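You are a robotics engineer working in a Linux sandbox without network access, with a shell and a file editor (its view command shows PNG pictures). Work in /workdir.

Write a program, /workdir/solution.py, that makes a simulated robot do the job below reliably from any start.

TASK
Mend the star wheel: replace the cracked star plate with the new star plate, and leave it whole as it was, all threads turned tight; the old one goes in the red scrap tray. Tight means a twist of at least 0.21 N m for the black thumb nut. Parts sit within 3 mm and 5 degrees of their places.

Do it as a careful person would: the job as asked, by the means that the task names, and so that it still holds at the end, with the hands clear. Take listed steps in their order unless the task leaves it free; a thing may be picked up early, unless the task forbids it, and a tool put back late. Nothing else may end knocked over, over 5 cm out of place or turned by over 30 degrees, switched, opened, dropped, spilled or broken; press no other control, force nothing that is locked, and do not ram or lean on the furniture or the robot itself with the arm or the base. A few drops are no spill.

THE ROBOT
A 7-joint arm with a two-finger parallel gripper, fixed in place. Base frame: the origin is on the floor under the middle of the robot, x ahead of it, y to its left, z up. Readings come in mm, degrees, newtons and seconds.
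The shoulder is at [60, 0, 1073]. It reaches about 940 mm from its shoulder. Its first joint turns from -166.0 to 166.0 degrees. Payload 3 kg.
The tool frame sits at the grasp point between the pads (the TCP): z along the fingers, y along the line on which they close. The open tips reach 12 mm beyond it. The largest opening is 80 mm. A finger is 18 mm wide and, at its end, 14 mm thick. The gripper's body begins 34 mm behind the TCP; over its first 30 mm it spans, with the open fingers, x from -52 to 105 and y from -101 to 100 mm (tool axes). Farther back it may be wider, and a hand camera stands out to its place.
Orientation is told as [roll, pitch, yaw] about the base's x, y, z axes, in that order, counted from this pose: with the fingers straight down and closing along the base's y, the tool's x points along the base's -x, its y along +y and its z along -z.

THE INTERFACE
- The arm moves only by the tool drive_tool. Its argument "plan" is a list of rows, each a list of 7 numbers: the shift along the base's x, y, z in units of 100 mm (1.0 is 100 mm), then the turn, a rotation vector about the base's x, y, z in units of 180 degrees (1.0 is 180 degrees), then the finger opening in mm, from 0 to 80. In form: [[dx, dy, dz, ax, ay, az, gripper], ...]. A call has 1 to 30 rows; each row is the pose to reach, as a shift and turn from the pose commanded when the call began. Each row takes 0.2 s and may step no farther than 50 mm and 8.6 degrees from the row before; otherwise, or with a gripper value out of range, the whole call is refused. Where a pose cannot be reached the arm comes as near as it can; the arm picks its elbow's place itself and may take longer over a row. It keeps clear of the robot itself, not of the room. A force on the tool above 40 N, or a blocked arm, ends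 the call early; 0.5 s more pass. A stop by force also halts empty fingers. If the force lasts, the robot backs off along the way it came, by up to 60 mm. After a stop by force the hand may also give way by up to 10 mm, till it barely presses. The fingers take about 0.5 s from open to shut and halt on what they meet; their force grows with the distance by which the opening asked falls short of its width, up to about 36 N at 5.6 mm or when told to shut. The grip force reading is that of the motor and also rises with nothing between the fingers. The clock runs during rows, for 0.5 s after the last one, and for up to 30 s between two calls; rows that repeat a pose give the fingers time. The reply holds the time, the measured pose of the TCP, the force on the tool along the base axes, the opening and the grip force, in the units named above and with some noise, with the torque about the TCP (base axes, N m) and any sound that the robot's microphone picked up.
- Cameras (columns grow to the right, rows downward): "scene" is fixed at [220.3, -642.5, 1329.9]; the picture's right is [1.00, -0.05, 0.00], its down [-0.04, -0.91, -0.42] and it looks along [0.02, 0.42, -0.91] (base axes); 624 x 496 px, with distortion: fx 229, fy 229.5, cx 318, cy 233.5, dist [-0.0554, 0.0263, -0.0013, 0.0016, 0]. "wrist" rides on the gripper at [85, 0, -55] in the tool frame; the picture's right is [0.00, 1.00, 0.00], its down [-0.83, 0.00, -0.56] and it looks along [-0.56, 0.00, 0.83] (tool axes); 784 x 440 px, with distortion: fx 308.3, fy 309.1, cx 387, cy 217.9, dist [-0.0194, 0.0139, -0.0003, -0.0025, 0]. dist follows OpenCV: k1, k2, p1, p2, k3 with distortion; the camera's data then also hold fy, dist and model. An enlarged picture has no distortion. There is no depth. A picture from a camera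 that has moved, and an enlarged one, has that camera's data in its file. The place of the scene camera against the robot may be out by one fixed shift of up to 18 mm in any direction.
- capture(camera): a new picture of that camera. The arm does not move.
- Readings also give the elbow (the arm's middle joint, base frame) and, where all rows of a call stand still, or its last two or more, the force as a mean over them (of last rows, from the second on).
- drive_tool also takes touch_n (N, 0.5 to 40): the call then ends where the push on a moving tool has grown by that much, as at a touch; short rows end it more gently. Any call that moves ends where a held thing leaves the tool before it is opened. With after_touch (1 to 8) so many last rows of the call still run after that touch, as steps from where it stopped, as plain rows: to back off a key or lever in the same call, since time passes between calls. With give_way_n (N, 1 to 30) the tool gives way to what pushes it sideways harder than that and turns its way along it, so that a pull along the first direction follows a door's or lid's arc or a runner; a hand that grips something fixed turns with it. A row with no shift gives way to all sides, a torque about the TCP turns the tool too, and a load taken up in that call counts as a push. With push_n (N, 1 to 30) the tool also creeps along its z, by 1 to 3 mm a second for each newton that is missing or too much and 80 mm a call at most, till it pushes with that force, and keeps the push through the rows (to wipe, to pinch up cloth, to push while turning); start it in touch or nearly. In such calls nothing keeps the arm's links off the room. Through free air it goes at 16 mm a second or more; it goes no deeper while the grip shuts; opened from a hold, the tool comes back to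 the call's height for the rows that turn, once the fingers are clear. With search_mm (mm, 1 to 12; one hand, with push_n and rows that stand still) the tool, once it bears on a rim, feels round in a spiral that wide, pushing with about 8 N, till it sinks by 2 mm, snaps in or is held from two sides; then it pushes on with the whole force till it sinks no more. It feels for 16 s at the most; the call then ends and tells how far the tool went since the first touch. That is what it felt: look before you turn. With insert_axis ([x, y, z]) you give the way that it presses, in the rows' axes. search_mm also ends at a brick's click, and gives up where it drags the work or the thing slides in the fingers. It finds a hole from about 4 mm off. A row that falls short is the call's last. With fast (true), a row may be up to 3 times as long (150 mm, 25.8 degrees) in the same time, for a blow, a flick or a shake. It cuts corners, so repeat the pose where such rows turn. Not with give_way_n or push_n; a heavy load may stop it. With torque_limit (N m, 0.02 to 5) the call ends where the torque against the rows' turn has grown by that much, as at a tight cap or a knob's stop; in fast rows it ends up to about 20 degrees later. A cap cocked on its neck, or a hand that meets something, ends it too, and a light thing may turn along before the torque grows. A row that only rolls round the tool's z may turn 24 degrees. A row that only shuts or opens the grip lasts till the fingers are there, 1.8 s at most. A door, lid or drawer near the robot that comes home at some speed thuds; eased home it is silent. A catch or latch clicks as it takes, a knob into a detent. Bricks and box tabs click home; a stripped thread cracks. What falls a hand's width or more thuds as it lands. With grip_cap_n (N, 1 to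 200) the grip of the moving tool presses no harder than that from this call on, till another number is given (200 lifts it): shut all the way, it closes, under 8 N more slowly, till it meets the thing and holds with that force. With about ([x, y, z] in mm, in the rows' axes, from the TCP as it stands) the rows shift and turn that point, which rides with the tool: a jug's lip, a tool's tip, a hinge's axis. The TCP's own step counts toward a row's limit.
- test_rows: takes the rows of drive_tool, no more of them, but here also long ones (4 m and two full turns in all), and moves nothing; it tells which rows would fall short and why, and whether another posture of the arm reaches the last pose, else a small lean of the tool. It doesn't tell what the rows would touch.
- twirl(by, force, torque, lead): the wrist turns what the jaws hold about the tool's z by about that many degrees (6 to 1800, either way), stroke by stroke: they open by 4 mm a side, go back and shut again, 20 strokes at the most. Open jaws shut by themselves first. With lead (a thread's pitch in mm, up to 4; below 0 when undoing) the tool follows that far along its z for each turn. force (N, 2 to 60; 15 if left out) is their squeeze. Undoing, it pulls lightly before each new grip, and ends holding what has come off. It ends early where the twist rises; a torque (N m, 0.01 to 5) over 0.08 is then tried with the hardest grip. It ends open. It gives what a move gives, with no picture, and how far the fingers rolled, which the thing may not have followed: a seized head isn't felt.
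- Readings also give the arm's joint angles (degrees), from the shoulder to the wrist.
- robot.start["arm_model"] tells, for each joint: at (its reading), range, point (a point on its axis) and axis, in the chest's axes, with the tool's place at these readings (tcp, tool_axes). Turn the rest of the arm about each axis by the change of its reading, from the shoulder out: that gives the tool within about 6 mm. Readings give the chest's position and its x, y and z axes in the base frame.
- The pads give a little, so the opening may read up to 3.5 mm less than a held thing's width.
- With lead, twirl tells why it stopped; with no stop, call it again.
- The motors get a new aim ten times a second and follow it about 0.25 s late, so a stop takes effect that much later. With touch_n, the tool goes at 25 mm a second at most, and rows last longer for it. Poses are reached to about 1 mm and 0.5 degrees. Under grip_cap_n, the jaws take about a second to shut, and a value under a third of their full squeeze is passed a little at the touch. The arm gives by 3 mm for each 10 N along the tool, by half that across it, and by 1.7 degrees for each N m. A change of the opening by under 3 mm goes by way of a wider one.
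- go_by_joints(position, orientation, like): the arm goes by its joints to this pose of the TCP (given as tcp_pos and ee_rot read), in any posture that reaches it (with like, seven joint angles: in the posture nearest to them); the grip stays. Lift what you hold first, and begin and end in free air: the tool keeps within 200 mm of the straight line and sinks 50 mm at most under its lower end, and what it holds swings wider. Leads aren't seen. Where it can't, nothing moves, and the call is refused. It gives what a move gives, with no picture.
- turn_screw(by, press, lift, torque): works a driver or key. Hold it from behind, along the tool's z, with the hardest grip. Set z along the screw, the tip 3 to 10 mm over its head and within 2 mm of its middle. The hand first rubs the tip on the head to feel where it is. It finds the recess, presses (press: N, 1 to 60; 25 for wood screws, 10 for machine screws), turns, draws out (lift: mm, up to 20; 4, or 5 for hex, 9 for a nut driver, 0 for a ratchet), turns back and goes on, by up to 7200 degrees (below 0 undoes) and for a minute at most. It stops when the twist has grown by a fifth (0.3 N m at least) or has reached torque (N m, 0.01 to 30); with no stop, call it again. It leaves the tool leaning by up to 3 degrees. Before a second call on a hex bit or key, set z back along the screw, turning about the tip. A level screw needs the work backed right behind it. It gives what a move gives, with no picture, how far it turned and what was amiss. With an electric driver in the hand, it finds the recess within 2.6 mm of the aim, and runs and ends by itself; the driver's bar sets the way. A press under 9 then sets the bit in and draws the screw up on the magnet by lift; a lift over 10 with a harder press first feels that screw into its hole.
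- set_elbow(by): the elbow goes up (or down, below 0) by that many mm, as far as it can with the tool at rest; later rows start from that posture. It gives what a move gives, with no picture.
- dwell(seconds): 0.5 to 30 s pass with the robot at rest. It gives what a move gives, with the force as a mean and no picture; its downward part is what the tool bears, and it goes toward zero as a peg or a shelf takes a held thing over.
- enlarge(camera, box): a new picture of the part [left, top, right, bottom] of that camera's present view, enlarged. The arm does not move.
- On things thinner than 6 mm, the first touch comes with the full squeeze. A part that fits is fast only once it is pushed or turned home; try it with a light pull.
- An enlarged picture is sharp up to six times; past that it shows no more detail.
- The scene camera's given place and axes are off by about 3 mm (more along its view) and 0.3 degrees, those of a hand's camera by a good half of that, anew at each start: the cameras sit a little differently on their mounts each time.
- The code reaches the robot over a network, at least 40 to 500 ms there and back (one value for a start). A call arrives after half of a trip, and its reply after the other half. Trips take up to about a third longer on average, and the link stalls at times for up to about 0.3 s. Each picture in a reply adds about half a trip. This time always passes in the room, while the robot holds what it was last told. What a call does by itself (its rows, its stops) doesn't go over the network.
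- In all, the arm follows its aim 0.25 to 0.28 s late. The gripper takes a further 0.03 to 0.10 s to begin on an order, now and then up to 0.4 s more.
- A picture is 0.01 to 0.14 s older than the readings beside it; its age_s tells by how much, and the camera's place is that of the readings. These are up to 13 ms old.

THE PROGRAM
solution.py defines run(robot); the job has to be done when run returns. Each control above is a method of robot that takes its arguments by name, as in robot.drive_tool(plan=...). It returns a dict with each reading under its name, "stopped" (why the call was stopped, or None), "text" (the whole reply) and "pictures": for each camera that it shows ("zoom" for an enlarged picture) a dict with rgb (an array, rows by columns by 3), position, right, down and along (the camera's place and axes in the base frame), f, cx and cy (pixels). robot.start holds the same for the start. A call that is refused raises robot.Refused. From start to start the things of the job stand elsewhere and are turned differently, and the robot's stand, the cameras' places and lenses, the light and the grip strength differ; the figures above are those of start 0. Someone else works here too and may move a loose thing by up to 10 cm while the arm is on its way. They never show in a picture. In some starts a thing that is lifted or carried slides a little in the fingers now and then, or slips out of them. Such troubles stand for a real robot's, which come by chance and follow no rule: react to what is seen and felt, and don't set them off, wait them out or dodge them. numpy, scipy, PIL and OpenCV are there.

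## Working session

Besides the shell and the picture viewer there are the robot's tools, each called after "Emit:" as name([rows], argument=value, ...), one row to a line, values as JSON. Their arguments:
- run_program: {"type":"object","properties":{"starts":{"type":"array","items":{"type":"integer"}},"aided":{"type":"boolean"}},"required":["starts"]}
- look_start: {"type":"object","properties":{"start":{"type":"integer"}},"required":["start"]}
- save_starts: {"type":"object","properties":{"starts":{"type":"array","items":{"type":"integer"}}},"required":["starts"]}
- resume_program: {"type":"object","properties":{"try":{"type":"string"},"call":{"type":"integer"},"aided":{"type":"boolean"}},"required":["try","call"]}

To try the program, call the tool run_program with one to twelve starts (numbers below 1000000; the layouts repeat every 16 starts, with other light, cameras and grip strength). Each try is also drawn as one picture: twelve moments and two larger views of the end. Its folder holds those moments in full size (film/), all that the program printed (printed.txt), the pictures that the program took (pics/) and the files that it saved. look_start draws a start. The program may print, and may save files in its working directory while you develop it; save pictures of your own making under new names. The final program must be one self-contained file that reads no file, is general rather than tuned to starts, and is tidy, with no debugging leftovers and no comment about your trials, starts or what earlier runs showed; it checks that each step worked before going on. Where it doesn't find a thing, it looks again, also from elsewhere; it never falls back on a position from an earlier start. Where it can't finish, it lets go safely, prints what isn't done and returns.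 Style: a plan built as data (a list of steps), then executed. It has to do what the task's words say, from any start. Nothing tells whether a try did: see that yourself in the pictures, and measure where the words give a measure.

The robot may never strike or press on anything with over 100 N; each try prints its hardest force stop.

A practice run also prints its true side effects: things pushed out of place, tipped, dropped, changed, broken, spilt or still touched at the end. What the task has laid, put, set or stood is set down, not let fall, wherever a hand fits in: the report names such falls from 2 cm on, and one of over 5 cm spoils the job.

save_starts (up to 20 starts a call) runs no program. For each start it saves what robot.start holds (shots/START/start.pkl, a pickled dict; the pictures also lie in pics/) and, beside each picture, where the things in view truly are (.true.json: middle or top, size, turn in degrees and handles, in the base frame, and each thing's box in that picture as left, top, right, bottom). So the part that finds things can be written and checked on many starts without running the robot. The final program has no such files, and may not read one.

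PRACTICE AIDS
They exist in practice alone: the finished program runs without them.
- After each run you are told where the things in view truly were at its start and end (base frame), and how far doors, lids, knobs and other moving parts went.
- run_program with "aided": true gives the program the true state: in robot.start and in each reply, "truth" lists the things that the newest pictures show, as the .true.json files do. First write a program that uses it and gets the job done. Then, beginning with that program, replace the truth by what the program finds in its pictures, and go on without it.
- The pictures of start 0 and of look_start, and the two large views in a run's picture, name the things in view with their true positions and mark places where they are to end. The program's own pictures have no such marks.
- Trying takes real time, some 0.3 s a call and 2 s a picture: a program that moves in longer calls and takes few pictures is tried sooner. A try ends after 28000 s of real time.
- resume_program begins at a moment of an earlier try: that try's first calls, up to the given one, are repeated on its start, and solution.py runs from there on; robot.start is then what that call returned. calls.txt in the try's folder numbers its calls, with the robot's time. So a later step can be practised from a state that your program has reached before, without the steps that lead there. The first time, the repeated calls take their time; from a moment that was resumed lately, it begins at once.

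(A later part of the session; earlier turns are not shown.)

```bash
cd /workdir; cat src/a_vision.py
```

```text
"""Mend the star wheel: strip it, scrap the cracked plate, and build it up again on the new one.

Lengths are in mm, angles in degrees and forces in newtons, all in the base frame.
"""
from contextlib import suppress
from dataclasses import dataclass
from functools import lru_cache
from itertools import islice, product

import cv2
import numpy as np
from scipy import fft
from scipy.spatial import KDTree
from scipy.spatial.transform import Rotation as Rot

# ---------------------------------------------------------------- geometry

UP = np.array([0.0, 0.0, 1.0])


def unit(v):
    return v / np.linalg.norm(v, axis=-1, keepdims=True)


def about_z(degrees):
    return Rot.from_euler("z", degrees, degrees=True)


def about_y(degrees):
    return Rot.from_euler("y", degrees, degrees=True)


def heading(degrees):
    a = np.radians(degrees)
    return np.stack([np.cos(a), np.sin(a), 0 * a], -1)


def bearing(v):
    return np.degrees(np.arctan2(v[1], v[0]))


def wrap(degrees, period=360):
    return (degrees + period / 2) % period - period / 2


def apart(a, b):
    """Distance as seen from above."""
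    return np.linalg.norm((np.asarray(a) - b)[..., :2], axis=-1)


def at_height(p, z):
    return np.array([p[0], p[1], z], float)


def square_grid(half, step):
    span = np.arange(-int(half / step), int(half / step) + 1) * step
    return np.stack(np.meshgrid(span, span, [0.0]), -1)[:, :, 0]


class Pose:
    """A place and a turn. A part's origin is the middle of its top face."""

    def __init__(self, p=(0, 0, 0), R=None):
        self.p = np.array(p, float)
        self.R = Rot.identity() if R is None else R

    def __mul__(self, other):
        return Pose(self.apply(other.p), self.R * other.R)

    def apply(self, points):
        return np.asarray(points, float) @ self.R.as_matrix().T + self.p

    def inv(self):
        return Pose(-self.R.inv().apply(self.p), self.R.inv())

    def raised(self, by):
        return Pose(self.p + by * UP, self.R)

    def backed(self, by):
        """Shifted along its own z; for the hand, that is away from what it points at."""
        return Pose(self.apply(by * UP), self.R)

    def nudged(self, d):
        """Shifted by d[:3] and turned about its own origin by the rotation vector d[3:]."""
        return Pose(self.p + d[:3], Rot.from_rotvec(d[3:], degrees=True) * self.R)

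    @property
    def yaw(self):
        return bearing(self.R.apply([1, 0, 0]))

    @property
    def tilt(self):
        return np.degrees(np.arccos(np.clip(self.R.apply(UP)[2], -1, 1)))


def level(p, yaw):
    return Pose(p, about_z(yaw))


# ---------------------------------------------------------------- the parts' shapes

STUDS = 37.0 * heading(np.array([0, 120, 240]))


def circle(centre, radius, spacing):
    """Points on a level circle, and the ways from its centre to them."""
    outward = heading(np.linspace(0, 360, max(24, int(2 * np.pi * radius / spacing)), endpoint=False))
    return centre + radius * outward, outward


def stamp(points, normals, step, size):
    """The spectrum of an outline on a grid, with its normals at doubled angle."""
    cells, image = np.round(points / step).astype(int) % size, np.zeros((size, size), np.complex64)
    np.add.at(image, (cells[:, 1], cells[:, 0]), (normals[:, 0] + 1j * normals[:, 1]) ** 2 / len(normals))
    return fft.fft2(image).conj()


class StarPlate:
    """A disc with six pockets in its rim, three holes for the studs and one for the hub."""
    radius, height, period = 86.0, 10.0, 120

    def __init__(self, pocket):
        self.cuts = [(centre, pocket) for centre in 78.2 * heading(np.arange(30, 360, 60))]
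        self.cuts += [(stud, 4.75) for stud in STUDS] + [(np.zeros(3), 15.75)]
        rims = [(circle(0, self.radius, 2.0), 1)] + [(circle(*cut, 2.0), -1) for cut in self.cuts]
        points = np.vstack([points for (points, _), _ in rims])
        normals = np.vstack([sign * outward for (_, outward), sign in rims])
        real = self.solid(points - 0.5 * normals)
        self.points, self.normals = points[real], normals[real]
        self.face = self.points - 5 * self.normals

    def solid(self, p):
        return (apart(p, 0) < self.radius) & np.all([apart(p, centre) > radius for centre, radius in self.cuts], 0)

    def edges(self, eye):
        """Points and directions of the edges that an eye, given in the part's frame, sees from above."""
        along = np.cross(UP, self.normals)
        foot = self.points - self.height * UP
        sight = eye - foot
        shown = (unit(sight) * self.normals).sum(1) > 0.15
        shares = np.array([0.05, 0.15, 0.3, 0.65, 1.0])[:, None, None]
        shown &= ~self.solid(foot + shares * sight * self.height / np.maximum(sight[:, 2:], 1e-3)).any(0)
        return np.vstack([self.points, foot[shown]]), np.vstack([along, along[shown]])

    @lru_cache(maxsize=8)
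    def stamps(self, step, size):
        """Yaws, and for each the stamp of the top outline."""
        yaws = np.arange(0, self.period / 2, 5.0)
        return yaws, np.array([stamp(about_z(yaw).apply(self.points), about_z(yaw).apply(self.normals), step, size)
                               for yaw in yaws])


class Turned:
    """A bored stack of cylinders, each a radius with the depths of its ends under the top face."""
    period = 30

    def __init__(self, cylinders, bore, bevel):
        self.cylinders = cylinders
        self.radius, self.height = cylinders[0][0], cylinders[-1][2]
        rings = [(bore, 0), (bore, self.height), (self.radius - bevel, 0)]
        rings += [(radius, foot - bevel) for radius, _, foot in cylinders]
        circles = [circle(-depth * UP, radius, 1.0) for radius, depth in rings]
        self.points = np.vstack([points for points, _ in circles])
        self.along = np.cross(UP, np.vstack([outward for _, outward in circles]))
        self.face = circle(0, (bore + self.radius) / 2, 2.0)[0]

    def solid(self, p):
        return np.any([(apart(p, 0) < radius - 0.1) & (-p[..., 2] > top + 0.1) & (-p[..., 2] < foot - 0.1)
                       for radius, top, foot in self.cylinders], 0)

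    def edges(self, eye):
        """Points and directions of the edges that an eye, given in the part's frame, sees."""
        points, along = [self.points], [self.along]
        for radius, top, foot in self.cylinders:
            for side in (-1, 1) if apart(eye, 0) > 1.5 * radius else ():
                angle = bearing(eye) + side * np.degrees(np.arccos(radius / apart(eye, 0)))
                points.append(radius * heading(angle) - np.arange(top + 1, foot)[:, None] * UP)
                along.append(np.tile(UP, (len(points[-1]), 1)))
        points, along = np.vstack(points), np.vstack(along)
        shown = ~self.solid(points + np.array([1, 2, 4, 8, 16])[:, None, None] * unit(eye - points)).any(0)
        return points[shown], along[shown]


def middle(shape, pose):
    return pose.apply(-shape.height / 2 * UP)


def lying(shape, centre, yaw, tilt):
    """A turned part's pose with its middle at centre, toppled by tilt with its foot toward the yaw's heading."""
    return Pose(centre, about_z(yaw) * about_y(-tilt)) * Pose(shape.height / 2 * UP)


WHITE_PLATE = StarPlate(19.5)
GREEN_PLATE = StarPlate(24.5)
THUMB_NUT = Turned([(13.6, 0, 10), (7.7, 10, 16)], bore=4.5, bevel=0.0)
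TUBE = Turned([(9.0, 0, 40)], bore=4.7, bevel=0.3)
TRAY_HALF, TRAY_HEIGHT, TRAY_FLOOR = 110.0, 28.0, 4.0
TRAY_RIM = np.array([TRAY_HALF * heading(a) + run * heading(a + 90)
                     for a in range(0, 360, 90) for run in np.linspace(-TRAY_HALF, TRAY_HALF, 45)])


# ---------------------------------------------------------------- seeing

BOX = np.array([80.0, 80.0, 56.0])    # the space that one sweep searches


class View:
    """A picture with its camera. A hand camera is placed by the hand's pose and its mount."""

    def __init__(self, picture, hand=None, mount=None, hidden=()):
        self.rgb = cv2.GaussianBlur(picture["rgb"].astype(np.float32), (0, 0), 0.6)
        self.focal = np.array([picture["f"], picture.get("fy") or picture["f"]])
        self.centre = np.array([picture["cx"], picture["cy"]])
        self.dist = np.zeros(5) if picture.get("dist") is None else np.array(picture["dist"], float)
        self.hand = hand
        self.pose = self.given_pose(picture) if hand is None else hand * mount
        self.usable = np.zeros(self.rgb.shape[:2], np.uint8)
        self.usable[4:-4, 4:-4] = 1
        for corners in hidden:
            cv2.fillConvexPoly(self.usable, cv2.convexHull(self.project(corners).astype(np.int32)), 0)

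    @staticmethod
    def given_pose(picture):
        axes = np.array([picture[k] for k in ("right", "down", "along")], float)
        return Pose(picture["position"], Rot.from_matrix(axes.T))

    def project(self, points):
        q = self.pose.inv().apply(points)
        depth = np.maximum(q[..., 2], 1e-3)
        x, y = np.clip(q[..., 0] / depth, -3, 3), np.clip(q[..., 1] / depth, -3, 3)
        k1, k2, p1, p2, k3 = self.dist
        r2 = np.minimum(x * x + y * y, 4)
        g = 1 + r2 * (k1 + r2 * (k2 + r2 * k3))
        bent = [x * g + 2 * p1 * x * y + p2 * (r2 + 2 * x * x), y * g + p1 * (r2 + 2 * y * y) + 2 * p2 * x * y]
        return np.stack(bent, -1) * self.focal + self.centre

    def sample(self, pixels, image=None, how=cv2.INTER_LINEAR):
        grid = np.asarray(pixels, np.float32).reshape(-1, pixels.shape[-2], 2)
        found = cv2.remap(self.rgb if image is None else image, grid, None, how, borderMode=cv2.BORDER_REPLICATE)
        return found.reshape(pixels.shape[:-1] + found.shape[2:])

    def shows(self, pixels):
        return self.sample(pixels, self.usable, cv2.INTER_NEAREST) > 0

    def colour(self, points):
        """The median colour at those of the points that show."""
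        pixels = self.project(points)
        shown = self.shows(pixels)
        return np.median(self.sample(pixels)[shown], 0) + 1 if shown.any() else np.full(3, np.nan)

    def edge_map(self, grid, crisp=False):
        """The edges on a grid of points, as complex numbers at doubled angle; crisp leaves out shadow and shine."""
        pixels = self.project(grid)
        image, floor = np.log(self.sample(pixels) + 12), 0.02
        if crisp:
            image, floor = image - cv2.GaussianBlur(image, (0, 0), 1.2), 0.006
        slope = (cv2.Sobel(image, cv2.CV_32F, 1, 0) + 1j * cv2.Sobel(image, cv2.CV_32F, 0, 1)) / 8
        shown = cv2.erode(self.shows(pixels).astype(np.uint8), np.ones((3, 3), np.uint8))
        return shown * (slope ** 2).mean(2) / ((np.abs(slope) ** 2).mean(2) + floor ** 2)


def match(view, shape, plane, reach, step, count):
    """Scores and poses in a plane, within reach of its origin, where a plate's top outline lies on edges."""
    grid = square_grid(reach + shape.radius + 2 * step, step)
    size = fft.next_fast_len(len(grid))
    yaws, stamps = shape.stamps(step, size)
    scores = fft.ifft2(fft.fft2(view.edge_map(plane.apply(grid)), (size, size)) * stamps).real
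    scores = scores[:, :len(grid), :len(grid)]
    best = scores.max(0) * (apart(grid, 0) <= reach)
    found = []
    for _ in range(count):
        row, column = np.unravel_index(best.argmax(), best.shape)
        if best[row, column] < 0.15:
            break
        yaw = yaws[scores[:, row, column].argmax()]
        found.append((float(best[row, column]), plane * level(grid[row, column], yaw)))
        best[apart(grid, grid[row, column]) < shape.radius] = 0
    return found


def sweep(views, shape, lies, centre, count, step=1.5):
    """Poses in a box round centre where a turned part, in one of its lies (yaw, tilt), best meets edges."""
    grid, rises = square_grid(BOX[0] / 2 + 30, step), np.arange(2 - BOX[2] / 2, BOX[2] / 2, 4.0)
    size = fft.next_fast_len(len(grid))
    poses = [lying(shape, centre, *lie) for lie in lies]
    spectrum = 0
    for view in views:
        eye, stamps = view.pose.p, []
        for pose in poses:
            points, along = shape.edges(pose.inv().apply(eye))
            rays = pose.apply(np.array([points, points + 0.1 * along])) - eye
            flat, ahead = eye - centre + rays * (centre[2] - eye[2]) / rays[..., 2:]
            stamps.append(stamp(flat, np.cross(UP, unit(ahead - flat + 1e-9)), step, size))
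        maps = np.array([view.edge_map(grid + centre + rise * UP, crisp=True) for rise in rises], np.complex64)
        spectrum = spectrum + fft.fft2(maps, (size, size))[:, None] * np.array(stamps) / len(views)
    scores = fft.ifft2(spectrum).real[..., :len(grid), :len(grid)] * (np.abs(grid).max(2) <= BOX[0] / 2 + step)
    found = []
    for _ in range(count):
        rise, lie, row, column = np.unravel_index(scores.argmax(), scores.shape)
        found.append(Pose(grid[row, column] + rises[rise] * UP) * poses[lie])
        scores[rise, lie][apart(grid, grid[row, column]) < 4] = 0
        scores[:, lie] *= 0.9    # gives the other lies their turn
    return found


def trace(view, shape, pose, reach):
    """For the part's edge points: the nearest clear edge in the picture, within reach pixels."""
    points, directions = shape.edges(pose.inv().apply(view.pose.p))
    pixels = view.project(pose.apply(points))
    keep = view.shows(pixels)
    if keep.sum() < 10:
        return None
    points, pixels = points[keep], pixels[keep]
    along = unit(view.project(pose.apply(points + 0.1 * directions[keep])) - pixels + 1e-9)
    across = along[:, ::-1] * [1, -1]
    steps = np.arange(-reach - 1.5, reach + 1.51, 0.5)
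    lines = pixels[:, None] + steps[:, None] * across[:, None]
    colour = sum(view.sample(lines + s * along[:, None], how=cv2.INTER_CUBIC) for s in (-1, 0, 1)) / 3
    rise = np.linalg.norm(colour[:, 2:] - colour[:, :-2], axis=2)
    mid, left, right = rise[:, 1:-1], rise[:, :-2], rise[:, 2:]
    floor = 1.5 + 0.015 * colour.mean((1, 2))[:, None]
    peak = (mid >= left) & (mid > right) & (mid > floor)
    merit = peak * np.sqrt(mid) * np.exp(-0.5 * (steps[2:-2] / (0.6 * reach)) ** 2)
    i, k = np.arange(len(points)), merit.argmax(1)
    bend = np.minimum(left[i, k] - 2 * mid[i, k] + right[i, k], -1e-6)
    offset = steps[2:-2][k] + np.clip(0.25 * (left[i, k] - right[i, k]) / bend, -0.5, 0.5)
    weight = (merit[i, k] > 0) * np.minimum(1, mid[i, k] / (4 * floor[:, 0]))
    return points, pixels + offset[:, None] * across, across, weight


def fit(views, shape, start, slack, reaches=(8, 5, 3, 2, 2), mount=None):
    """Fit a part's pose to the edges in the views; with a mount, fit the hand camera's mount too.

    slack tells how far x, y, z and the turns about them may be off (0 keeps one fixed).
    Gives the pose, the share of the edge points in view that lie on an edge, and the mount.
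    """
    slack = np.r_[slack, [] if mount is None else [2.5, 2.5, 2.5, 0.4, 0.4, 0.4]]
    live = np.flatnonzero(slack)
    prior = 1 / slack[live] ** 2
    x = np.zeros(len(slack))

    def misses(x):
        pose = start.nudged(x[:6])
        if mount is not None:
            for view in views:
                view.pose = view.hand * mount.nudged(x[6:])
        return np.concatenate([((v.project(pose.apply(p)) - goal) * n).sum(1) for v, (p, goal, n, _) in traced])

    for reach in reaches:
        traced = [(v, t) for v in views if (t := trace(v, shape, start.nudged(x[:6]), reach))]
        if not traced:
            return start, 0.0, mount
        strength = np.concatenate([t[3] for _, t in traced])
        miss = misses(x)
        slope = np.stack([(misses(x + 0.01 * np.eye(len(x))[j]) - miss) / 0.01 for j in live], 1)
        step = np.zeros(len(live))
        for width in np.geomspace(reach, max(0.5, reach / 5), 5):
            weighted = slope.T * strength / (1 + ((miss + slope @ step) / width) ** 2) ** 2
            step = -np.linalg.solve(weighted @ slope + np.diag(prior), weighted @ miss + prior * x[live])
        x[live] += step
        share = np.mean((np.abs(misses(x)) < 1.0) & (strength > 0))
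    return start.nudged(x[:6]), float(share), None if mount is None else mount.nudged(x[6:])
```

```bash
cd /workdir; for f in tmp/off.py tmp/edit.py tmp/fumble4.py tmp/t1.py tmp/lint.py tmp/mont.py; do echo "== $f"; cat $f; done; ls runs | tail -30
```

```text
== tmp/off.py
"""offline helpers: load pictures of a run"""
import sys, json, glob, numpy as np, cv2, os
from PIL import Image
src = ''.join(open(f'/workdir/src/{n}.py').read() for n in ('a_vision','b_arm','c_job'))
exec(compile(src, 'src', 'exec'), globals())
np.set_printoptions(suppress=True, linewidth=200)
def pic(run, n, cam='wrist'):
    b = f'/workdir/runs/{run}/pics/{n:03d}_{cam}'
    p = json.load(open(b + '.json')); p['rgb'] = np.array(Image.open(b + '.png').convert('RGB')); return p
def nums(run): return sorted(int(os.path.basename(f).split('_')[0]) for f in glob.glob(f'/workdir/runs/{run}/pics/*_wrist.png'))
class FakeArm(Arm):
    def __init__(s, width): s.width = width
NOM = Pose([-85, 0, 55], View.given_pose(dict(position=[0,0,0], right=[0,1,0], down=[0.8233,0,0.5675], along=[0.5675,0,-0.8233])).R)
class Run:
    def __init__(s, run, centre, yaw=None):
        s.run = run; s.n = nums(run)
        g = View.given_pose(pic(run, 0))
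        s.nominal = Pose(NOM.p, NOM.R)
        s.mount = s.nominal
    def hand(s, n): return View.given_pose(pic(s.run, n)) * s.nominal.inv()
    def view(s, n, width=44, local=False):
        h = Pose() if local else s.hand(n)
        return View(pic(s.run, n), h, s.mount, [h.apply(c) for c in FakeArm(width).fingers()])
    def calibrate(s, wheel, ns):
        views = [s.view(n, 80) for n in ns]
        for reaches in ((12, 8, 5, 3), (3, 2, 2)):
            wheel, share, s.mount = fit(views, WHITE_PLATE, wheel, [5, 5, 5, 0, 0, 3], reaches, s.mount)
        s.wheel = wheel; return share
def draw(view, shape, pose, img=None, colour=(0,255,0), z=4):
    if img is None: img = cv2.resize(view.rgb.astype(np.uint8)[..., ::-1], None, fx=z, fy=z, interpolation=cv2.INTER_CUBIC)
    pts, _ = shape.edges(pose.inv().apply(view.pose.p))
    for u, v in view.project(pose.apply(pts)): cv2.circle(img, (int((u+.5)*z), int((v+.5)*z)), 1, colour, -1)
    return img
def crop(img, view, p, half=70, z=4):
    u, v = view.project(np.array([p]))[0]
    pad = cv2.copyMakeBorder(img, *[half*z*2]*4, cv2.BORDER_CONSTANT)
    u = int(np.clip(u,-half,img.shape[1]/z+half)*z) + half*z*2; v = int(np.clip(v,-half,img.shape[0]/z+half)*z) + half*z*2
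    return pad[v-half*z:v+half*z, u-half*z:u+half*z]
def hs(p): return f"{p.p.round(1)} r{p.R.as_rotvec(degrees=True).round(1)}"
== tmp/edit.py
def edit(p,pairs):
    s=open(p).read()
    for a,b in pairs:
        if isinstance(a,tuple):
            assert s.count(a[0])==1,(s.count(a[0]),a[0]); i=s.index(a[0]); j=s.index(a[1],i); s=s[:i]+b+s[j:]
        else:
            assert s.count(a)==1,(s.count(a),a); s=s.replace(a,b)
    open(p,'w').write(s)
== tmp/fumble4.py


# dev: nut 1 falls into the hub hole
_park = Job.park
def _park2(j, part):
    if _name(j, part) == 'nut 1' and 'once' not in _S:
        _S['once'] = 1
        a = j.arm
        k = int(abs(a.mount.p[0] * 1e6)) % 2
        a.line(Pose(j.wheel.apply([(4, 1, 35), (25, -7, 70)][k]), a.pose.R), 10)
        _log('FUMBLE', _w(a.pose * j.in_hand))
        keep = a.least_width; a.grip(44); a.grip(0); a.least_width = keep
        raise Trouble("(dropped on purpose)")
    return _park(j, part)
Job.park = _park2
== tmp/t1.py


# dev: make parts fall over, then rescue them
import random as _rnd
def fall(j, name):
    if _S.get(name): return
    _S[name] = 1
    rng = _S.setdefault('rng', _rnd.Random(int(abs(j.arm.mount.p[0] * 1e6))))
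    part = j.parts[name]; a = j.arm
    n = int(name[-1])
    j.pick(part)
    if part.kind is NUT:
        u, v = [(-160, -20), (-200, -130), (rng.uniform(-60, 10), rng.uniform(-40, 40))][n - 1]; lean = rng.choice([35, 55]) if n < 3 else rng.choice([0, 20]); h = rng.uniform(-60, -20) if n < 3 else 60
    else:
        u, v = [(-215, 20), (-110, -40), (rng.uniform(-50, 10), rng.uniform(-25, 25))][n - 1]; lean = rng.choice([0, 10]) if n == 3 else 20; h = 70 if n > 2 else rng.uniform(-30, 0)
    j.travel(Pose(j.wheel.apply([u, v, h + lean * .5]), about_z(j.wheel.yaw + (90 if lean else 0)) * about_y(lean)))
    a.grip(50); a.least_width = 100; j.recover()
PLAN = PLAN[:3] + [s for n in NUTS for s in [(fall, n), (Job.lay_aside, n)]] + [(Job.lay_aside, "white plate")] + [s for n in SPACERS for s in [(fall, n), (Job.lay_aside, n)]]
TRIES = 3
== tmp/lint.py
import ast, re, collections
s = open('/workdir/solution.py').read(); t = ast.parse(s)
words = collections.Counter(re.findall(r'[A-Za-z_][A-Za-z_0-9]*', re.sub(r'#.*|""".*?"""', '', s)))
defs = set()
for n in ast.walk(t):
    if isinstance(n, (ast.FunctionDef, ast.ClassDef)): defs.add(n.name)
    if isinstance(n, ast.Name) and isinstance(n.ctx, ast.Store): defs.add(n.id)
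    if isinstance(n, ast.Attribute) and isinstance(n.ctx, ast.Store): defs.add(n.attr)
    if isinstance(n, ast.alias): defs.add(n.asname or n.name)
print('once:', [d for d in defs if words[d] < 2])
for f in ast.walk(t):
    if isinstance(f, ast.FunctionDef):
        loads = {n.id for n in ast.walk(f) if isinstance(n, ast.Name) and isinstance(n.ctx, ast.Load)}
        st = {n.id for n in ast.walk(f) if isinstance(n, ast.Name) and isinstance(n.ctx, ast.Store)} | {a.arg for a in f.args.args}
        u = st - loads - {'_', 'self'}
        if u: print(f.name, u)
print('long:', [i+1 for i, l in enumerate(s.split('\n')) if len(l) > 120], 'lines', s.count('\n'))
== tmp/mont.py
import sys, cv2, numpy as np
out=sys.argv[1]; cols=int(sys.argv[2]); sc=float(sys.argv[3]); fs=sys.argv[4:]
ims=[cv2.imread(f) for f in fs]
h=max(i.shape[0] for i in ims); w=max(i.shape[1] for i in ims)
T=[]
for i,f in zip(ims,fs):
    c=np.zeros((h,w,3),np.uint8); c[:i.shape[0],:i.shape[1]]=i
    c=cv2.resize(c,None,fx=sc,fy=sc,interpolation=cv2.INTER_AREA if sc<1 else cv2.INTER_CUBIC)
    cv2.putText(c,f.split('/')[-1][:-4],(5,18),0,0.55,(0,255,255),1); T.append(c)
while len(T)%cols: T.append(np.zeros_like(T[0]))
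cv2.imwrite(out,np.vstack([np.hstack(T[i:i+cols]) for i in range(0,len(T),cols)]))
027_start3
027_start30
027_start8
028_start13
028_start2
028_start8
029_start1616
029_start1617
029_start1618
029_start1619
029_start1622
029_start1624
029_start1625
029_start1626
029_start1628
029_start1629
029_start1630
029_start1631
030_start3200
030_start3204
030_start3205
030_start3207
030_start3208
030_start3211
030_start3213
030_start3215
030_start3218
030_start3222
030_start3225
030_start3230
```

```bash
cd /workdir; grep -n -A40 "== mount nut" runs/030_start3211/log.txt | cut -c1-260 | tail -70; echo; grep -n "seize\|PRINT\|examine" runs/030_start3215/log.txt | cut -c1-260 | head -30
```

```text
176:== mount nut 1
177-  [479 1202s] confirm nut 1 OK 0.98 [-149.2   -8.4  -80. ] r[0.  0.  0.1] off [0.  0.3 0. ] | true nut[-149, -8, -80] nut[-123, -85, -80] nut[-188, -65, -80]
178-  [483 1208s] confirm nut 1 NO 0.00 [-150.    -8.7  -80. ] r[0. 0. 0.] off [-0.3 -0.8  0. ] | true nut[-89, 25, -80] nut[-123, -85, -80] nut[-188, -65, -80]
179-PRINT mount nut 1: it is no longer there
180-  [486 1214s] unwind [32.1, 22.4, 16.7, 115.4, -9.2, 43.5, 9.2] not needed
181-  [489 1217s] confirm nut 1 NO 0.00 [-148.7   -9.1  -80. ] r[0. 0. 0.] off [ 0.9 -0.1  0. ] | true nut[-89, 25, -80] nut[-123, -85, -80] nut[-188, -65, -80]
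182-  [498 1228s] examine nut 1 close [-149.   -8.  -88.] top share 0.47 [] | true [([-88.5, 25.0, -87.9], 0), ([-123.3, -84.6, -87.9], 0), ([-187.6, -65.4, -87.9], 0)]
183-  [507 1243s] examine nut 1 far [-149.   -8.  -96.] top share 0.99 [([-88.9, 25.2, -87.5], 0, -45), ([-79.2, -1.7, -86.1], 47, 177), ([-126.5, -231.7, -61.0], 47, 175)] | true [([-88.5, 25.0, -87.9], 0), ([-123.3, -84.6, -87.9], 0), ([-187.6, -65.4, -87.9]
184-  [516 1274s] examine nut 1 close [-89.  25. -87.] top share 0.94 [([-88.9, 24.9, -87.5], 0, -45)] | true [([-88.5, 25.0, -87.9], 0), ([-123.3, -84.6, -87.9], 0), ([-187.6, -65.4, -87.9], 0)]
185-  [522 1291s] spot [-146.  240.  -96.]
186-  [522 1291s] seize [-92.8  25.9 -78. ] r[ -3.9 -29.8 -14.7] tilt 30 span 27 clear -5.8
187-PRINT mount nut 1: the hand can't get at it
188-  [526 1299s] unwind [44.8, 10.6, 35.4, 110.2, -7.0, 61.3, 38.1] [76.3, -6.8, 2.1, 118.2, 0.2, 68.5, -0.1]
189-  [529 1305s] confirm nut 1 OK 0.99 [-88.9  25.2 -79.5] r[  0.    0.  -45.1] off [-0.2  0.2  0. ] | true nut[-89, 25, -80] nut[-123, -85, -80] nut[-188, -65, -80]
190-  [535 1317s] spot [-146.  240.  -96.]
191-  [535 1317s] seize [-92.8  26.2 -78. ] r[ -3.9 -29.8 -14.7] tilt 30 span 27 clear -5.8
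192-PRINT mount nut 1: the hand can't get at it
193-  [537 1322s] unwind [73.6, 8.5, 4.6, 110.7, -0.6, 60.9, 33.4] not needed
194-  [540 1326s] confirm nut 1 OK 0.92 [-88.9  25.  -79.5] r[  0.    0.  -45.1] off [ 0.1 -0.1  0. ] | true nut[-89, 25, -80] nut[-123, -85, -80] nut[-188, -65, -80]
195-  [546 1338s] spot [-146.  240.  -96.]
196-  [546 1338s] seize [-92.8  26.1 -78. ] r[ -3.9 -29.8 -14.7] tilt 30 span 27 clear -5.8
197-PRINT mount nut 1: the hand can't get at it
198-  [548 1342s] unwind [66.8, 8.7, 11.7, 110.7, -2.1, 61.1, 34.5] not needed
199-  [551 1346s] confirm nut 1 OK 0.96 [-88.8  25.  -79.5] r[  0.    0.  -45.1] off [0.1 0.1 0. ] | true nut[-89, 25, -80] nut[-123, -85, -80] nut[-188, -65, -80]
200-  [557 1358s] spot [-146.  240.  -96.]
201-  [557 1358s] seize [-92.7  26.1 -78. ] r[ -3.9 -29.8 -14.7] tilt 30 span 27 clear -5.9
202-PRINT mount nut 1: the hand can't get at it
203-  [559 1362s] unwind [60.9, 8.5, 18.0, 110.7, -3.2, 60.9, 35.2] not needed
204-  [562 1367s] confirm nut 1 OK 0.93 [-88.6  24.9 -79.5] r[  0.    0.  -45.1] off [0.2 0.1 0. ] | true nut[-89, 25, -80] nut[-123, -85, -80] nut[-188, -65, -80]
205-  [568 1378s] spot [-146.  240.  -96.]
206-  [568 1378s] seize [-92.5  25.9 -78. ] r[ -3.9 -29.8 -14.7] tilt 30 span 27 clear -6.1
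207-PRINT mount nut 1: the hand can't get at it
208-  [568 1378s] done; cpu 27.8 new[0, 0, -50] spacer[-19, 32, -10] white[0, 0, 0] nut[-89, 25, -80] nut[-123, -85, -80] nut[-188, -65, -80] cracked[-5, -271, -82]
209-== put_down
210-  [570 1383s] done; cpu 0.0 new[0, 0, -50] spacer[-19, 32, -10] white[0, 0, 0] nut[-89, 25, -80] nut[-123, -85, -80] nut[-188, -65, -80] cracked[-5, -271, -82]
211-PRINT Not done: mount nut 1; mount nut 2; mount nut 3; tighten nut 1; tighten nut 2; tighten nut 3; stand clear

193:PRINT mount nut 2: it is no longer there
196:  [522 1348s] examine nut 2 close [-124.  -85.  -88.] top share 0.32 [] | true [([37.3, 0.1, 8.7], 0), ([-94.2, -15.6, -87.3], 0), ([-188.9, -65.2, -87.3], 0)]
197:  [531 1360s] examine nut 2 far [-124.  -85.  -96.] top share 0.97 [([-94.5, -15.6, -87.6], 0, -45), ([-73.0, 31.1, -47.0], 47, 53)] | true [([37.3, 0.1, 8.7], 0), ([-94.2, -15.6, -87.3], 0), ([-188.9, -65.2, -87.3], 0)]
198:  [540 1391s] examine nut 2 close [-95. -16. -88.] top share 0.95 [([-95.1, -15.2, -87.0], 0, -45)] | true [([37.3, 0.1, 8.7], 0), ([-94.2, -15.6, -87.3], 0), ([-188.9, -65.2, -87.3], 0)]
200:  [546 1407s] seize [-98.9 -14.1 -77.5] r[ -3.9 -29.8 -14.6] tilt 30 span 27 clear -4.9
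201:PRINT mount nut 2: the hand can't get at it
205:  [559 1430s] seize [-98.6 -14.8 -77.5] r[ -3.9 -29.8 -14.6] tilt 30 span 27 clear -5.1
206:PRINT mount nut 2: the hand can't get at it
210:  [570 1449s] seize [-98.6 -14.5 -77.5] r[ -3.9 -29.8 -14.6] tilt 30 span 27 clear -4.9
211:PRINT mount nut 2: the hand can't get at it
215:  [581 1469s] seize [-98.6 -15.  -77.5] r[ -3.9 -29.8 -14.6] tilt 30 span 27 clear -5.0
216:PRINT mount nut 2: the hand can't get at it
220:  [594 1492s] seize [-98.7 -14.4 -77.5] r[ -3.9 -29.8 -14.6] tilt 30 span 27 clear -4.9
221:PRINT mount nut 2: the hand can't get at it
225:PRINT Not done: mount nut 2; mount nut 3; tighten nut 1; tighten nut 2; tighten nut 3; stand clear
```

```bash
cd /workdir; ls runs/030_start3211 runs/030_start3211/film; ls tmp | head -200
```

```text
runs/030_start3211:
calls.txt
film
film.png
log.txt
pics
printed.txt
solution.py

runs/030_start3211/film:
00_0s.png
01_23s.png
02_43s.png
03_66s.png
04_221s.png
05_266s.png
06_456s.png
07_639s.png
08_790s.png
09_975s.png
10_1142s.png
11_1383s.png
a.png
b.png
base.py
cal.py
cal2.py
col.py
cut.py
dat.py
data1.py
dev.py
drops.py
e1.py
e2.py
e28.py
e29.py
e30.py
edit.py
f1.py
f2.py
f3.py
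f4.py
f5.py
fumble.py
fumble2.py
fumble3.py
fumble4.py
lint.py
m.png
m1.png
m2.png
m3.png
mont.py
nutoff.py
o1.py
o2.py
o3.py
o4.py
o5.py
o6.py
o7.py
o8.py
o8_0.txt
o8_1.txt
o9.py
o9_0.txt
o9_1.txt
off.py
ov.py
ov0.png
ov1.png
ovw.png
p1.py
p2.py
p3.py
p4.py
p5.py
p6.py
probe.py
q1.py
q2.py
q3.py
r1.py
r2.py
sec.sh
shares.py
slides.py
solution_v21.py
solution_v29.py
src_mid
src_v16
src_v21
src_v27
t1.py
t2.py
vl.py
```

```bash
cd /workdir; grep -n -B8 -A22 "does not run down" runs/030_start3204/log.txt | cut -c1-250; grep -h "twirl at" runs/029_*/log.txt runs/030_*/log.txt | sed 's/.* w [0-9.]* [-0-9.]* *//' | sed 's/[0-9.]\+/N/g' | sort | uniq -c
```

```text
210-  [552 1778s] regard [-0.7  0.1  1.7] r[0. 0. 0.] share 0.75/0.75 was [-0.6  0.1  1.7] r[0. 0. 0.] w 27.1
211-  [557 1784s] regard [-0.6  0.1  1.7] r[0. 0. 0.] share 0.74/0.74 was [-0.7  0.1  1.7] r[0. 0. 0.] w 27.1
212-  [563 1793s] drive_tool at [-18.3 -32.   21.3] r[ 0.   0.3 -0.2] F [-0.7, -0.1, -0.3] T [0.0, 0.01, 0.0] w 27.1  stopped in row 6: TOUCH 
213-  [563 1793s] down: dz -0.1 part at [-18.9 -32.   22.9] r[ 0.   0.3 -0.2]
214-  [564 1856s] twirl at [-18.5 -32.4  18.7] r[   0.4    0.4 -110.5] F [-0.1, -0.3, 0.0] T [-0.05, -0.02, 0.02] w 42.3 1010.0  
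215-  [565 1918s] twirl at [-18.5 -31.8  16.1] r[   0.8   -0.1 -110.8] F [-0.5, 0.0, -0.3] T [0.02, -0.01, 0.03] w 42.3 900.0  
216-  [566 1978s] twirl at [-18.5 -31.6  15.8] r[   0.5    0.5 -111.3] F [0.0, 0.2, -0.2] T [0.01, 0.0, -0.03] w 42.2 720.0  
217-  [567 2056s] twirl at [-18.2 -32.   16.6] r[  0.3  -0.5 114.8] F [-0.2, -0.6, 0.4] T [0.02, -0.02, -0.01] w 43.0 733.0  
218:PRINT mount nut 3: it does not run down
219-  [574 2072s] unwind [24.3, 45.7, 30.0, 77.2, -23.1, 63.1, -102.7] [44.7, -7.0, 1.0, 118.5, 0.0, 68.2, 0.2]
220-  [577 2076s] confirm nut 3 OK 0.69 [-18.8 -32.   16. ] r[0. 0. 0.] off [-0.3 -0.2  0. ] | true nut[37, 0, 17] nut[-19, 32, 17] nut[-18, -32, 17]
221-  [581 2081s] confirm nut 3 OK 0.78 [-18.9 -32.1  16. ] r[0. 0. 0.] off [-0.3 -0.3  0. ] | true nut[37, 0, 17] nut[-19, 32, 17] nut[-18, -32, 17]
222-  [584 2153s] twirl at [-18.2 -31.8  18.4] r[  -0.7   -0.3 -149.8] F [0.0, -0.2, 0.9] T [0.02, -0.04, 0.0] w 41.6 -930.0  
223-  [585 2228s] twirl at [-18.5 -31.9  21.8] r[  -0.1   -1.1 -148.7] F [-0.9, 0.4, 0.4] T [-0.01, -0.03, -0.02] w 41.6 -900.0  
224-  [586 2246s] twirl at [-18.3 -32.2  28. ] r[  -0.1   -1.  -148.8] F [0.8, -0.3, -0.9] T [0.04, 0.02, 0.02] w 26.9 -180.0 it has come off its thread and is still held 
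225-  [586 2246s] hold nut 3 w 26.9 [0.  0.  1.5] r[0. 0. 0.]
226-  [589 2249s] regard [ 1.3  0.1 -0.8] r[0. 0. 0.] share 0.64/0.64 was [0.  0.  1.5] r[0. 0. 0.] w 26.5
227-  [592 2258s] regard [-0.7  0.1  1.1] r[0. 0. 0.] share 0.72/0.72 was [ 1.3  0.1 -0.8] r[0. 0. 0.] w 26.5
228-  [597 2265s] regard [-0.7  0.1  1.1] r[0. 0. 0.] share 0.68/0.69 was [-0.7  0.1  1.1] r[0. 0. 0.] w 26.5
229-  [600 2270s] drive_tool at [-17.6 -32.   22.3] r[-0.   0.3  0. ] F [-0.1, -0.2, 0.9] T [0.0, 0.0, 0.01] w 26.5  stopped in row 8: TOUCH 
230-  [600 2270s] down: dz 0.4 part at [-18.3 -32.   23.4] r[-0.   0.3  0. ]
231-  [601 2333s] twirl at [-18.5 -31.9  18.3] r[   0.6    0.6 -110.2] F [-0.2, 0.5, 0.1] T [0.03, 0.01, 0.0] w 41.8 1010.0  
232-  [602 2395s] twirl at [-18.5 -32.3  15.1] r[   1.6    0.2 -110.9] F [-0.5, 0.6, -0.2] T [-0.02, 0.02, 0.0] w 41.8 900.0  
233-  [603 2474s] twirl at [-18.1 -32.5  14.5] r[ -0.5  -0.8 142.1] F [0.6, -0.2, 0.1] T [0.0, 0.03, 0.02] w 41.5 627.0 the twist at the wrist rose to the torque asked for 
234-  [610 2487s] confirm nut 3 OK 0.66 [-18.7 -31.7  16. ] r[0. 0. 0.] off [-0.3  0.1  0. ] | true nut[37, 0, 17] nut[-19, 32, 17] nut[-18, -32, 17]
235-  [610 2487s] done; cpu 1.5 new[0, -1, -49] spacer[37, 0, -9] spacer[-19, -33, -9] white[-1, 1, 1] nut[37, 0, 17] nut[-19, 32, 17] nut[-18, -32, 17] cracked[-4, -272, -81] tray[-5, -269, -67] leaflet[325, 222, 170]
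236-== tighten nut 1
237-  [613 2490s] confirm nut 1 OK 0.86 [36.7  0.  16. ] r[0. 0. 0.] off [-0.2  0.3  0. ] | true nut[37, 0, 17] nut[-19, 32, 17] nut[-18, -32, 17]
238-  [617 2495s] confirm nut 1 OK 0.84 [36.9  0.  16. ] r[0. 0. 0.] off [-0.1 -0.1  0. ] | true nut[37, 0, 17] nut[-19, 32, 17] nut[-18, -32, 17]
239-  [621 2503s] twist 43.8 0.25
240-  [622 2504s] twist 42.1 0.21
    143 
     37 it has come off its thread and is still held 
     31 the twist at the wrist rose to the torque asked for grep: runs/029_*/log.txt: No such file or directory
```

```bash
cd /workdir; sed -n 180,209p runs/030_start3204/log.txt | grep twirl | cut -c1-220; sed -n 236,300p runs/030_start3204/log.txt | cut -c1-200; for d in runs/029_* runs/030_*; do echo $d $(grep -h "tight" $d/printed.txt | sed 's/.*tight: //;s/ N m//' | tr '\n' ' '); done; for d in runs/030_*; do echo $d $(grep -c twist\  $d/log.txt); done
```

```text
  [493 1342s] twirl at [37.3  0.3 18.6] r[ -0.3   0.2 -99.9] F [0.0, -0.3, -0.9] T [-0.02, -0.01, 0.01] w 41.9 1000.0  
  [494 1404s] twirl at [37.2  0.2 14.9] r[   0.3   -0.4 -100.5] F [1.0, -0.2, 0.1] T [0.0, -0.03, -0.02] w 41.9 900.0  
  [495 1467s] twirl at [37.2  0.4 17. ] r[  -0.1   -0.1 -104.1] F [0.1, 0.2, -0.4] T [0.02, 0.03, -0.03] w 42.2 720.0  
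  [496 1518s] twirl at [37.2 -0.3 17.4] r[ -0.5  -0.5 -69.9] F [0.8, 0.3, -0.2] T [-0.01, 0.02, 0.0] w 42.4 500.0 the twist at the wrist rose to the torque asked for 
  [525 1625s] twirl at [-18.4  32.4  18.9] r[  -0.5    0.1 -110.6] F [-1.1, -0.4, -0.6] T [0.03, 0.02, 0.01] w 42.4 1010.0  
  [526 1687s] twirl at [-18.6  32.4  15.5] r[  -0.5    0.2 -101.1] F [-1.2, 0.8, -0.4] T [-0.01, 0.0, 0.0] w 43.2 890.0  
  [527 1737s] twirl at [-18.6  32.4  14.4] r[  0.5  -0.1 155.7] F [-0.5, 0.4, -0.1] T [-0.01, -0.02, -0.02] w 42.3 278.0 the twist at the wrist rose to the torque asked for 
== tighten nut 1
  [613 2490s] confirm nut 1 OK 0.86 [36.7  0.  16. ] r[0. 0. 0.] off [-0.2  0.3  0. ] | true nut[37, 0, 17] nut[-19, 32, 17] nut[-18, -32, 17]
  [617 2495s] confirm nut 1 OK 0.84 [36.9  0.  16. ] r[0. 0. 0.] off [-0.1 -0.1  0. ] | true nut[37, 0, 17] nut[-19, 32, 17] nut[-18, -32, 17]
  [621 2503s] twist 43.8 0.25
  [622 2504s] twist 42.1 0.21
  [623 2505s] twist 40.6 0.14
  [624 2506s] twist 38.9 0.04
  [625 2508s] twist 37.6 0.11
  [626 2509s] twist 36.1 0.24
  [627 2510s] twist 34.9 0.27
  [628 2511s] twist 33.6 0.4
PRINT nut 1 is tight: 0.40 N m
  [631 2516s] done; cpu 0.2 new[0, -1, -49] spacer[37, 0, -9] spacer[-19, -33, -9] white[-1, 1, 1] nut[37, 0, 17] nut[-19, 32, 17] nut[-18, -32, 17] cracked[-4, -272, -81] tray[-5, -269, -67] leaflet[
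== tighten nut 2
  [634 2519s] confirm nut 2 OK 0.68 [-18.9  32.1  16. ] r[0. 0. 0.] off [-0.1 -0.3  0. ] | true nut[37, 0, 17] nut[-19, 32, 17] nut[-18, -32, 17]
  [638 2524s] confirm nut 2 OK 0.75 [-18.7  32.2  16. ] r[0. 0. 0.] off [-0.2  0.   0. ] | true nut[37, 0, 17] nut[-19, 32, 17] nut[-18, -32, 17]
  [642 2532s] twist 44.1 0.33
PRINT nut 2 is tight: 0.33 N m
  [645 2537s] done; cpu 0.1 new[0, -1, -49] spacer[37, 0, -9] spacer[-19, -33, -9] white[-1, 1, 1] nut[37, 0, 17] nut[-19, 32, 17] nut[-18, -32, 17] cracked[-4, -272, -81] tray[-5, -269, -67] leaflet[
== tighten nut 3
  [648 2540s] confirm nut 3 OK 0.69 [-18.6 -32.   16. ] r[0. 0. 0.] off [ 0.2 -0.1  0. ] | true nut[37, 0, 17] nut[-19, 32, 17] nut[-18, -32, 17]
  [652 2545s] confirm nut 3 OK 0.78 [-19. -32.  16.] r[0. 0. 0.] off [-0.4 -0.3  0. ] | true nut[37, 0, 17] nut[-19, 32, 17] nut[-18, -32, 17]
  [656 2553s] twist 43.9 0.24
  [657 2554s] twist 42.4 0.07
  [658 2555s] twist 40.9 0.07
  [659 2556s] twist 39.2 0.12
  [660 2558s] twist 37.8 0.26
  [661 2559s] twist 36.7 0.29
  [662 2560s] twist 35.4 0.36
PRINT nut 3 is tight: 0.36 N m
  [665 2565s] done; cpu 0.2 new[0, -1, -49] spacer[37, 0, -9] spacer[-19, -33, -9] white[-1, 1, 1] nut[37, 0, 17] nut[-19, 32, 17] nut[-18, -32, 17] cracked[-4, -272, -81] tray[-5, -269, -67] leaflet[
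== stand_clear
  [668 2569s] done; cpu 0.0 new[0, -1, -49] spacer[37, 0, -9] spacer[-19, -33, -9] white[-1, 1, 1] nut[37, 0, 17] nut[-19, 32, 17] nut[-18, -32, 17] cracked[-4, -272, -81] tray[-5, -269, -67]
PRINT The wheel is mended.
runs/029_start1616 0.39 0.40 0.39
runs/029_start1617 0.46 0.43 0.41
runs/029_start1618 0.37 0.38 0.36
runs/029_start1619 0.43 0.41 0.33
runs/029_start1622 0.41 0.44 0.48
runs/029_start1624 0.36 0.45 0.42
runs/029_start1625 0.38 0.40 0.37
runs/029_start1626 0.42 0.35 0.42
runs/029_start1628 0.38 0.33 0.40
runs/029_start1629 0.40 0.40 0.35
runs/029_start1630 0.37 0.41 0.36
runs/029_start1631 0.37 0.42 0.36
runs/030_start3200 0.39 0.41 0.36
runs/030_start3204 0.40 0.33 0.36
runs/030_start3205 0.34 0.33 0.43
runs/030_start3207 0.38 0.33 0.44
runs/030_start3208 0.42 0.36 0.44
runs/030_start3211 Not done: mount nut 1; mount nut 2; mount nut 3; tighten nut 1; tighten nut 2; tighten nut 3; stand clear
runs/030_start3213 0.36 0.36 0.36
runs/030_start3215 Not done: mount nut 2; mount nut 3; tighten nut 1; tighten nut 2; tighten nut 3; stand clear
runs/030_start3218 0.38 0.34 0.41
runs/030_start3222 0.46 0.42 0.36
runs/030_start3225 0.33 0.38 0.33
runs/030_start3230 0.33 0.39 0.33
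runs/030_start3200 9
runs/030_start3204 19
runs/030_start3205 16
runs/030_start3207 6
runs/030_start3208 9
runs/030_start3211 0
runs/030_start3213 11
runs/030_start3215 1
runs/030_start3218 9
runs/030_start3222 8
runs/030_start3225 13
runs/030_start3230 8
```

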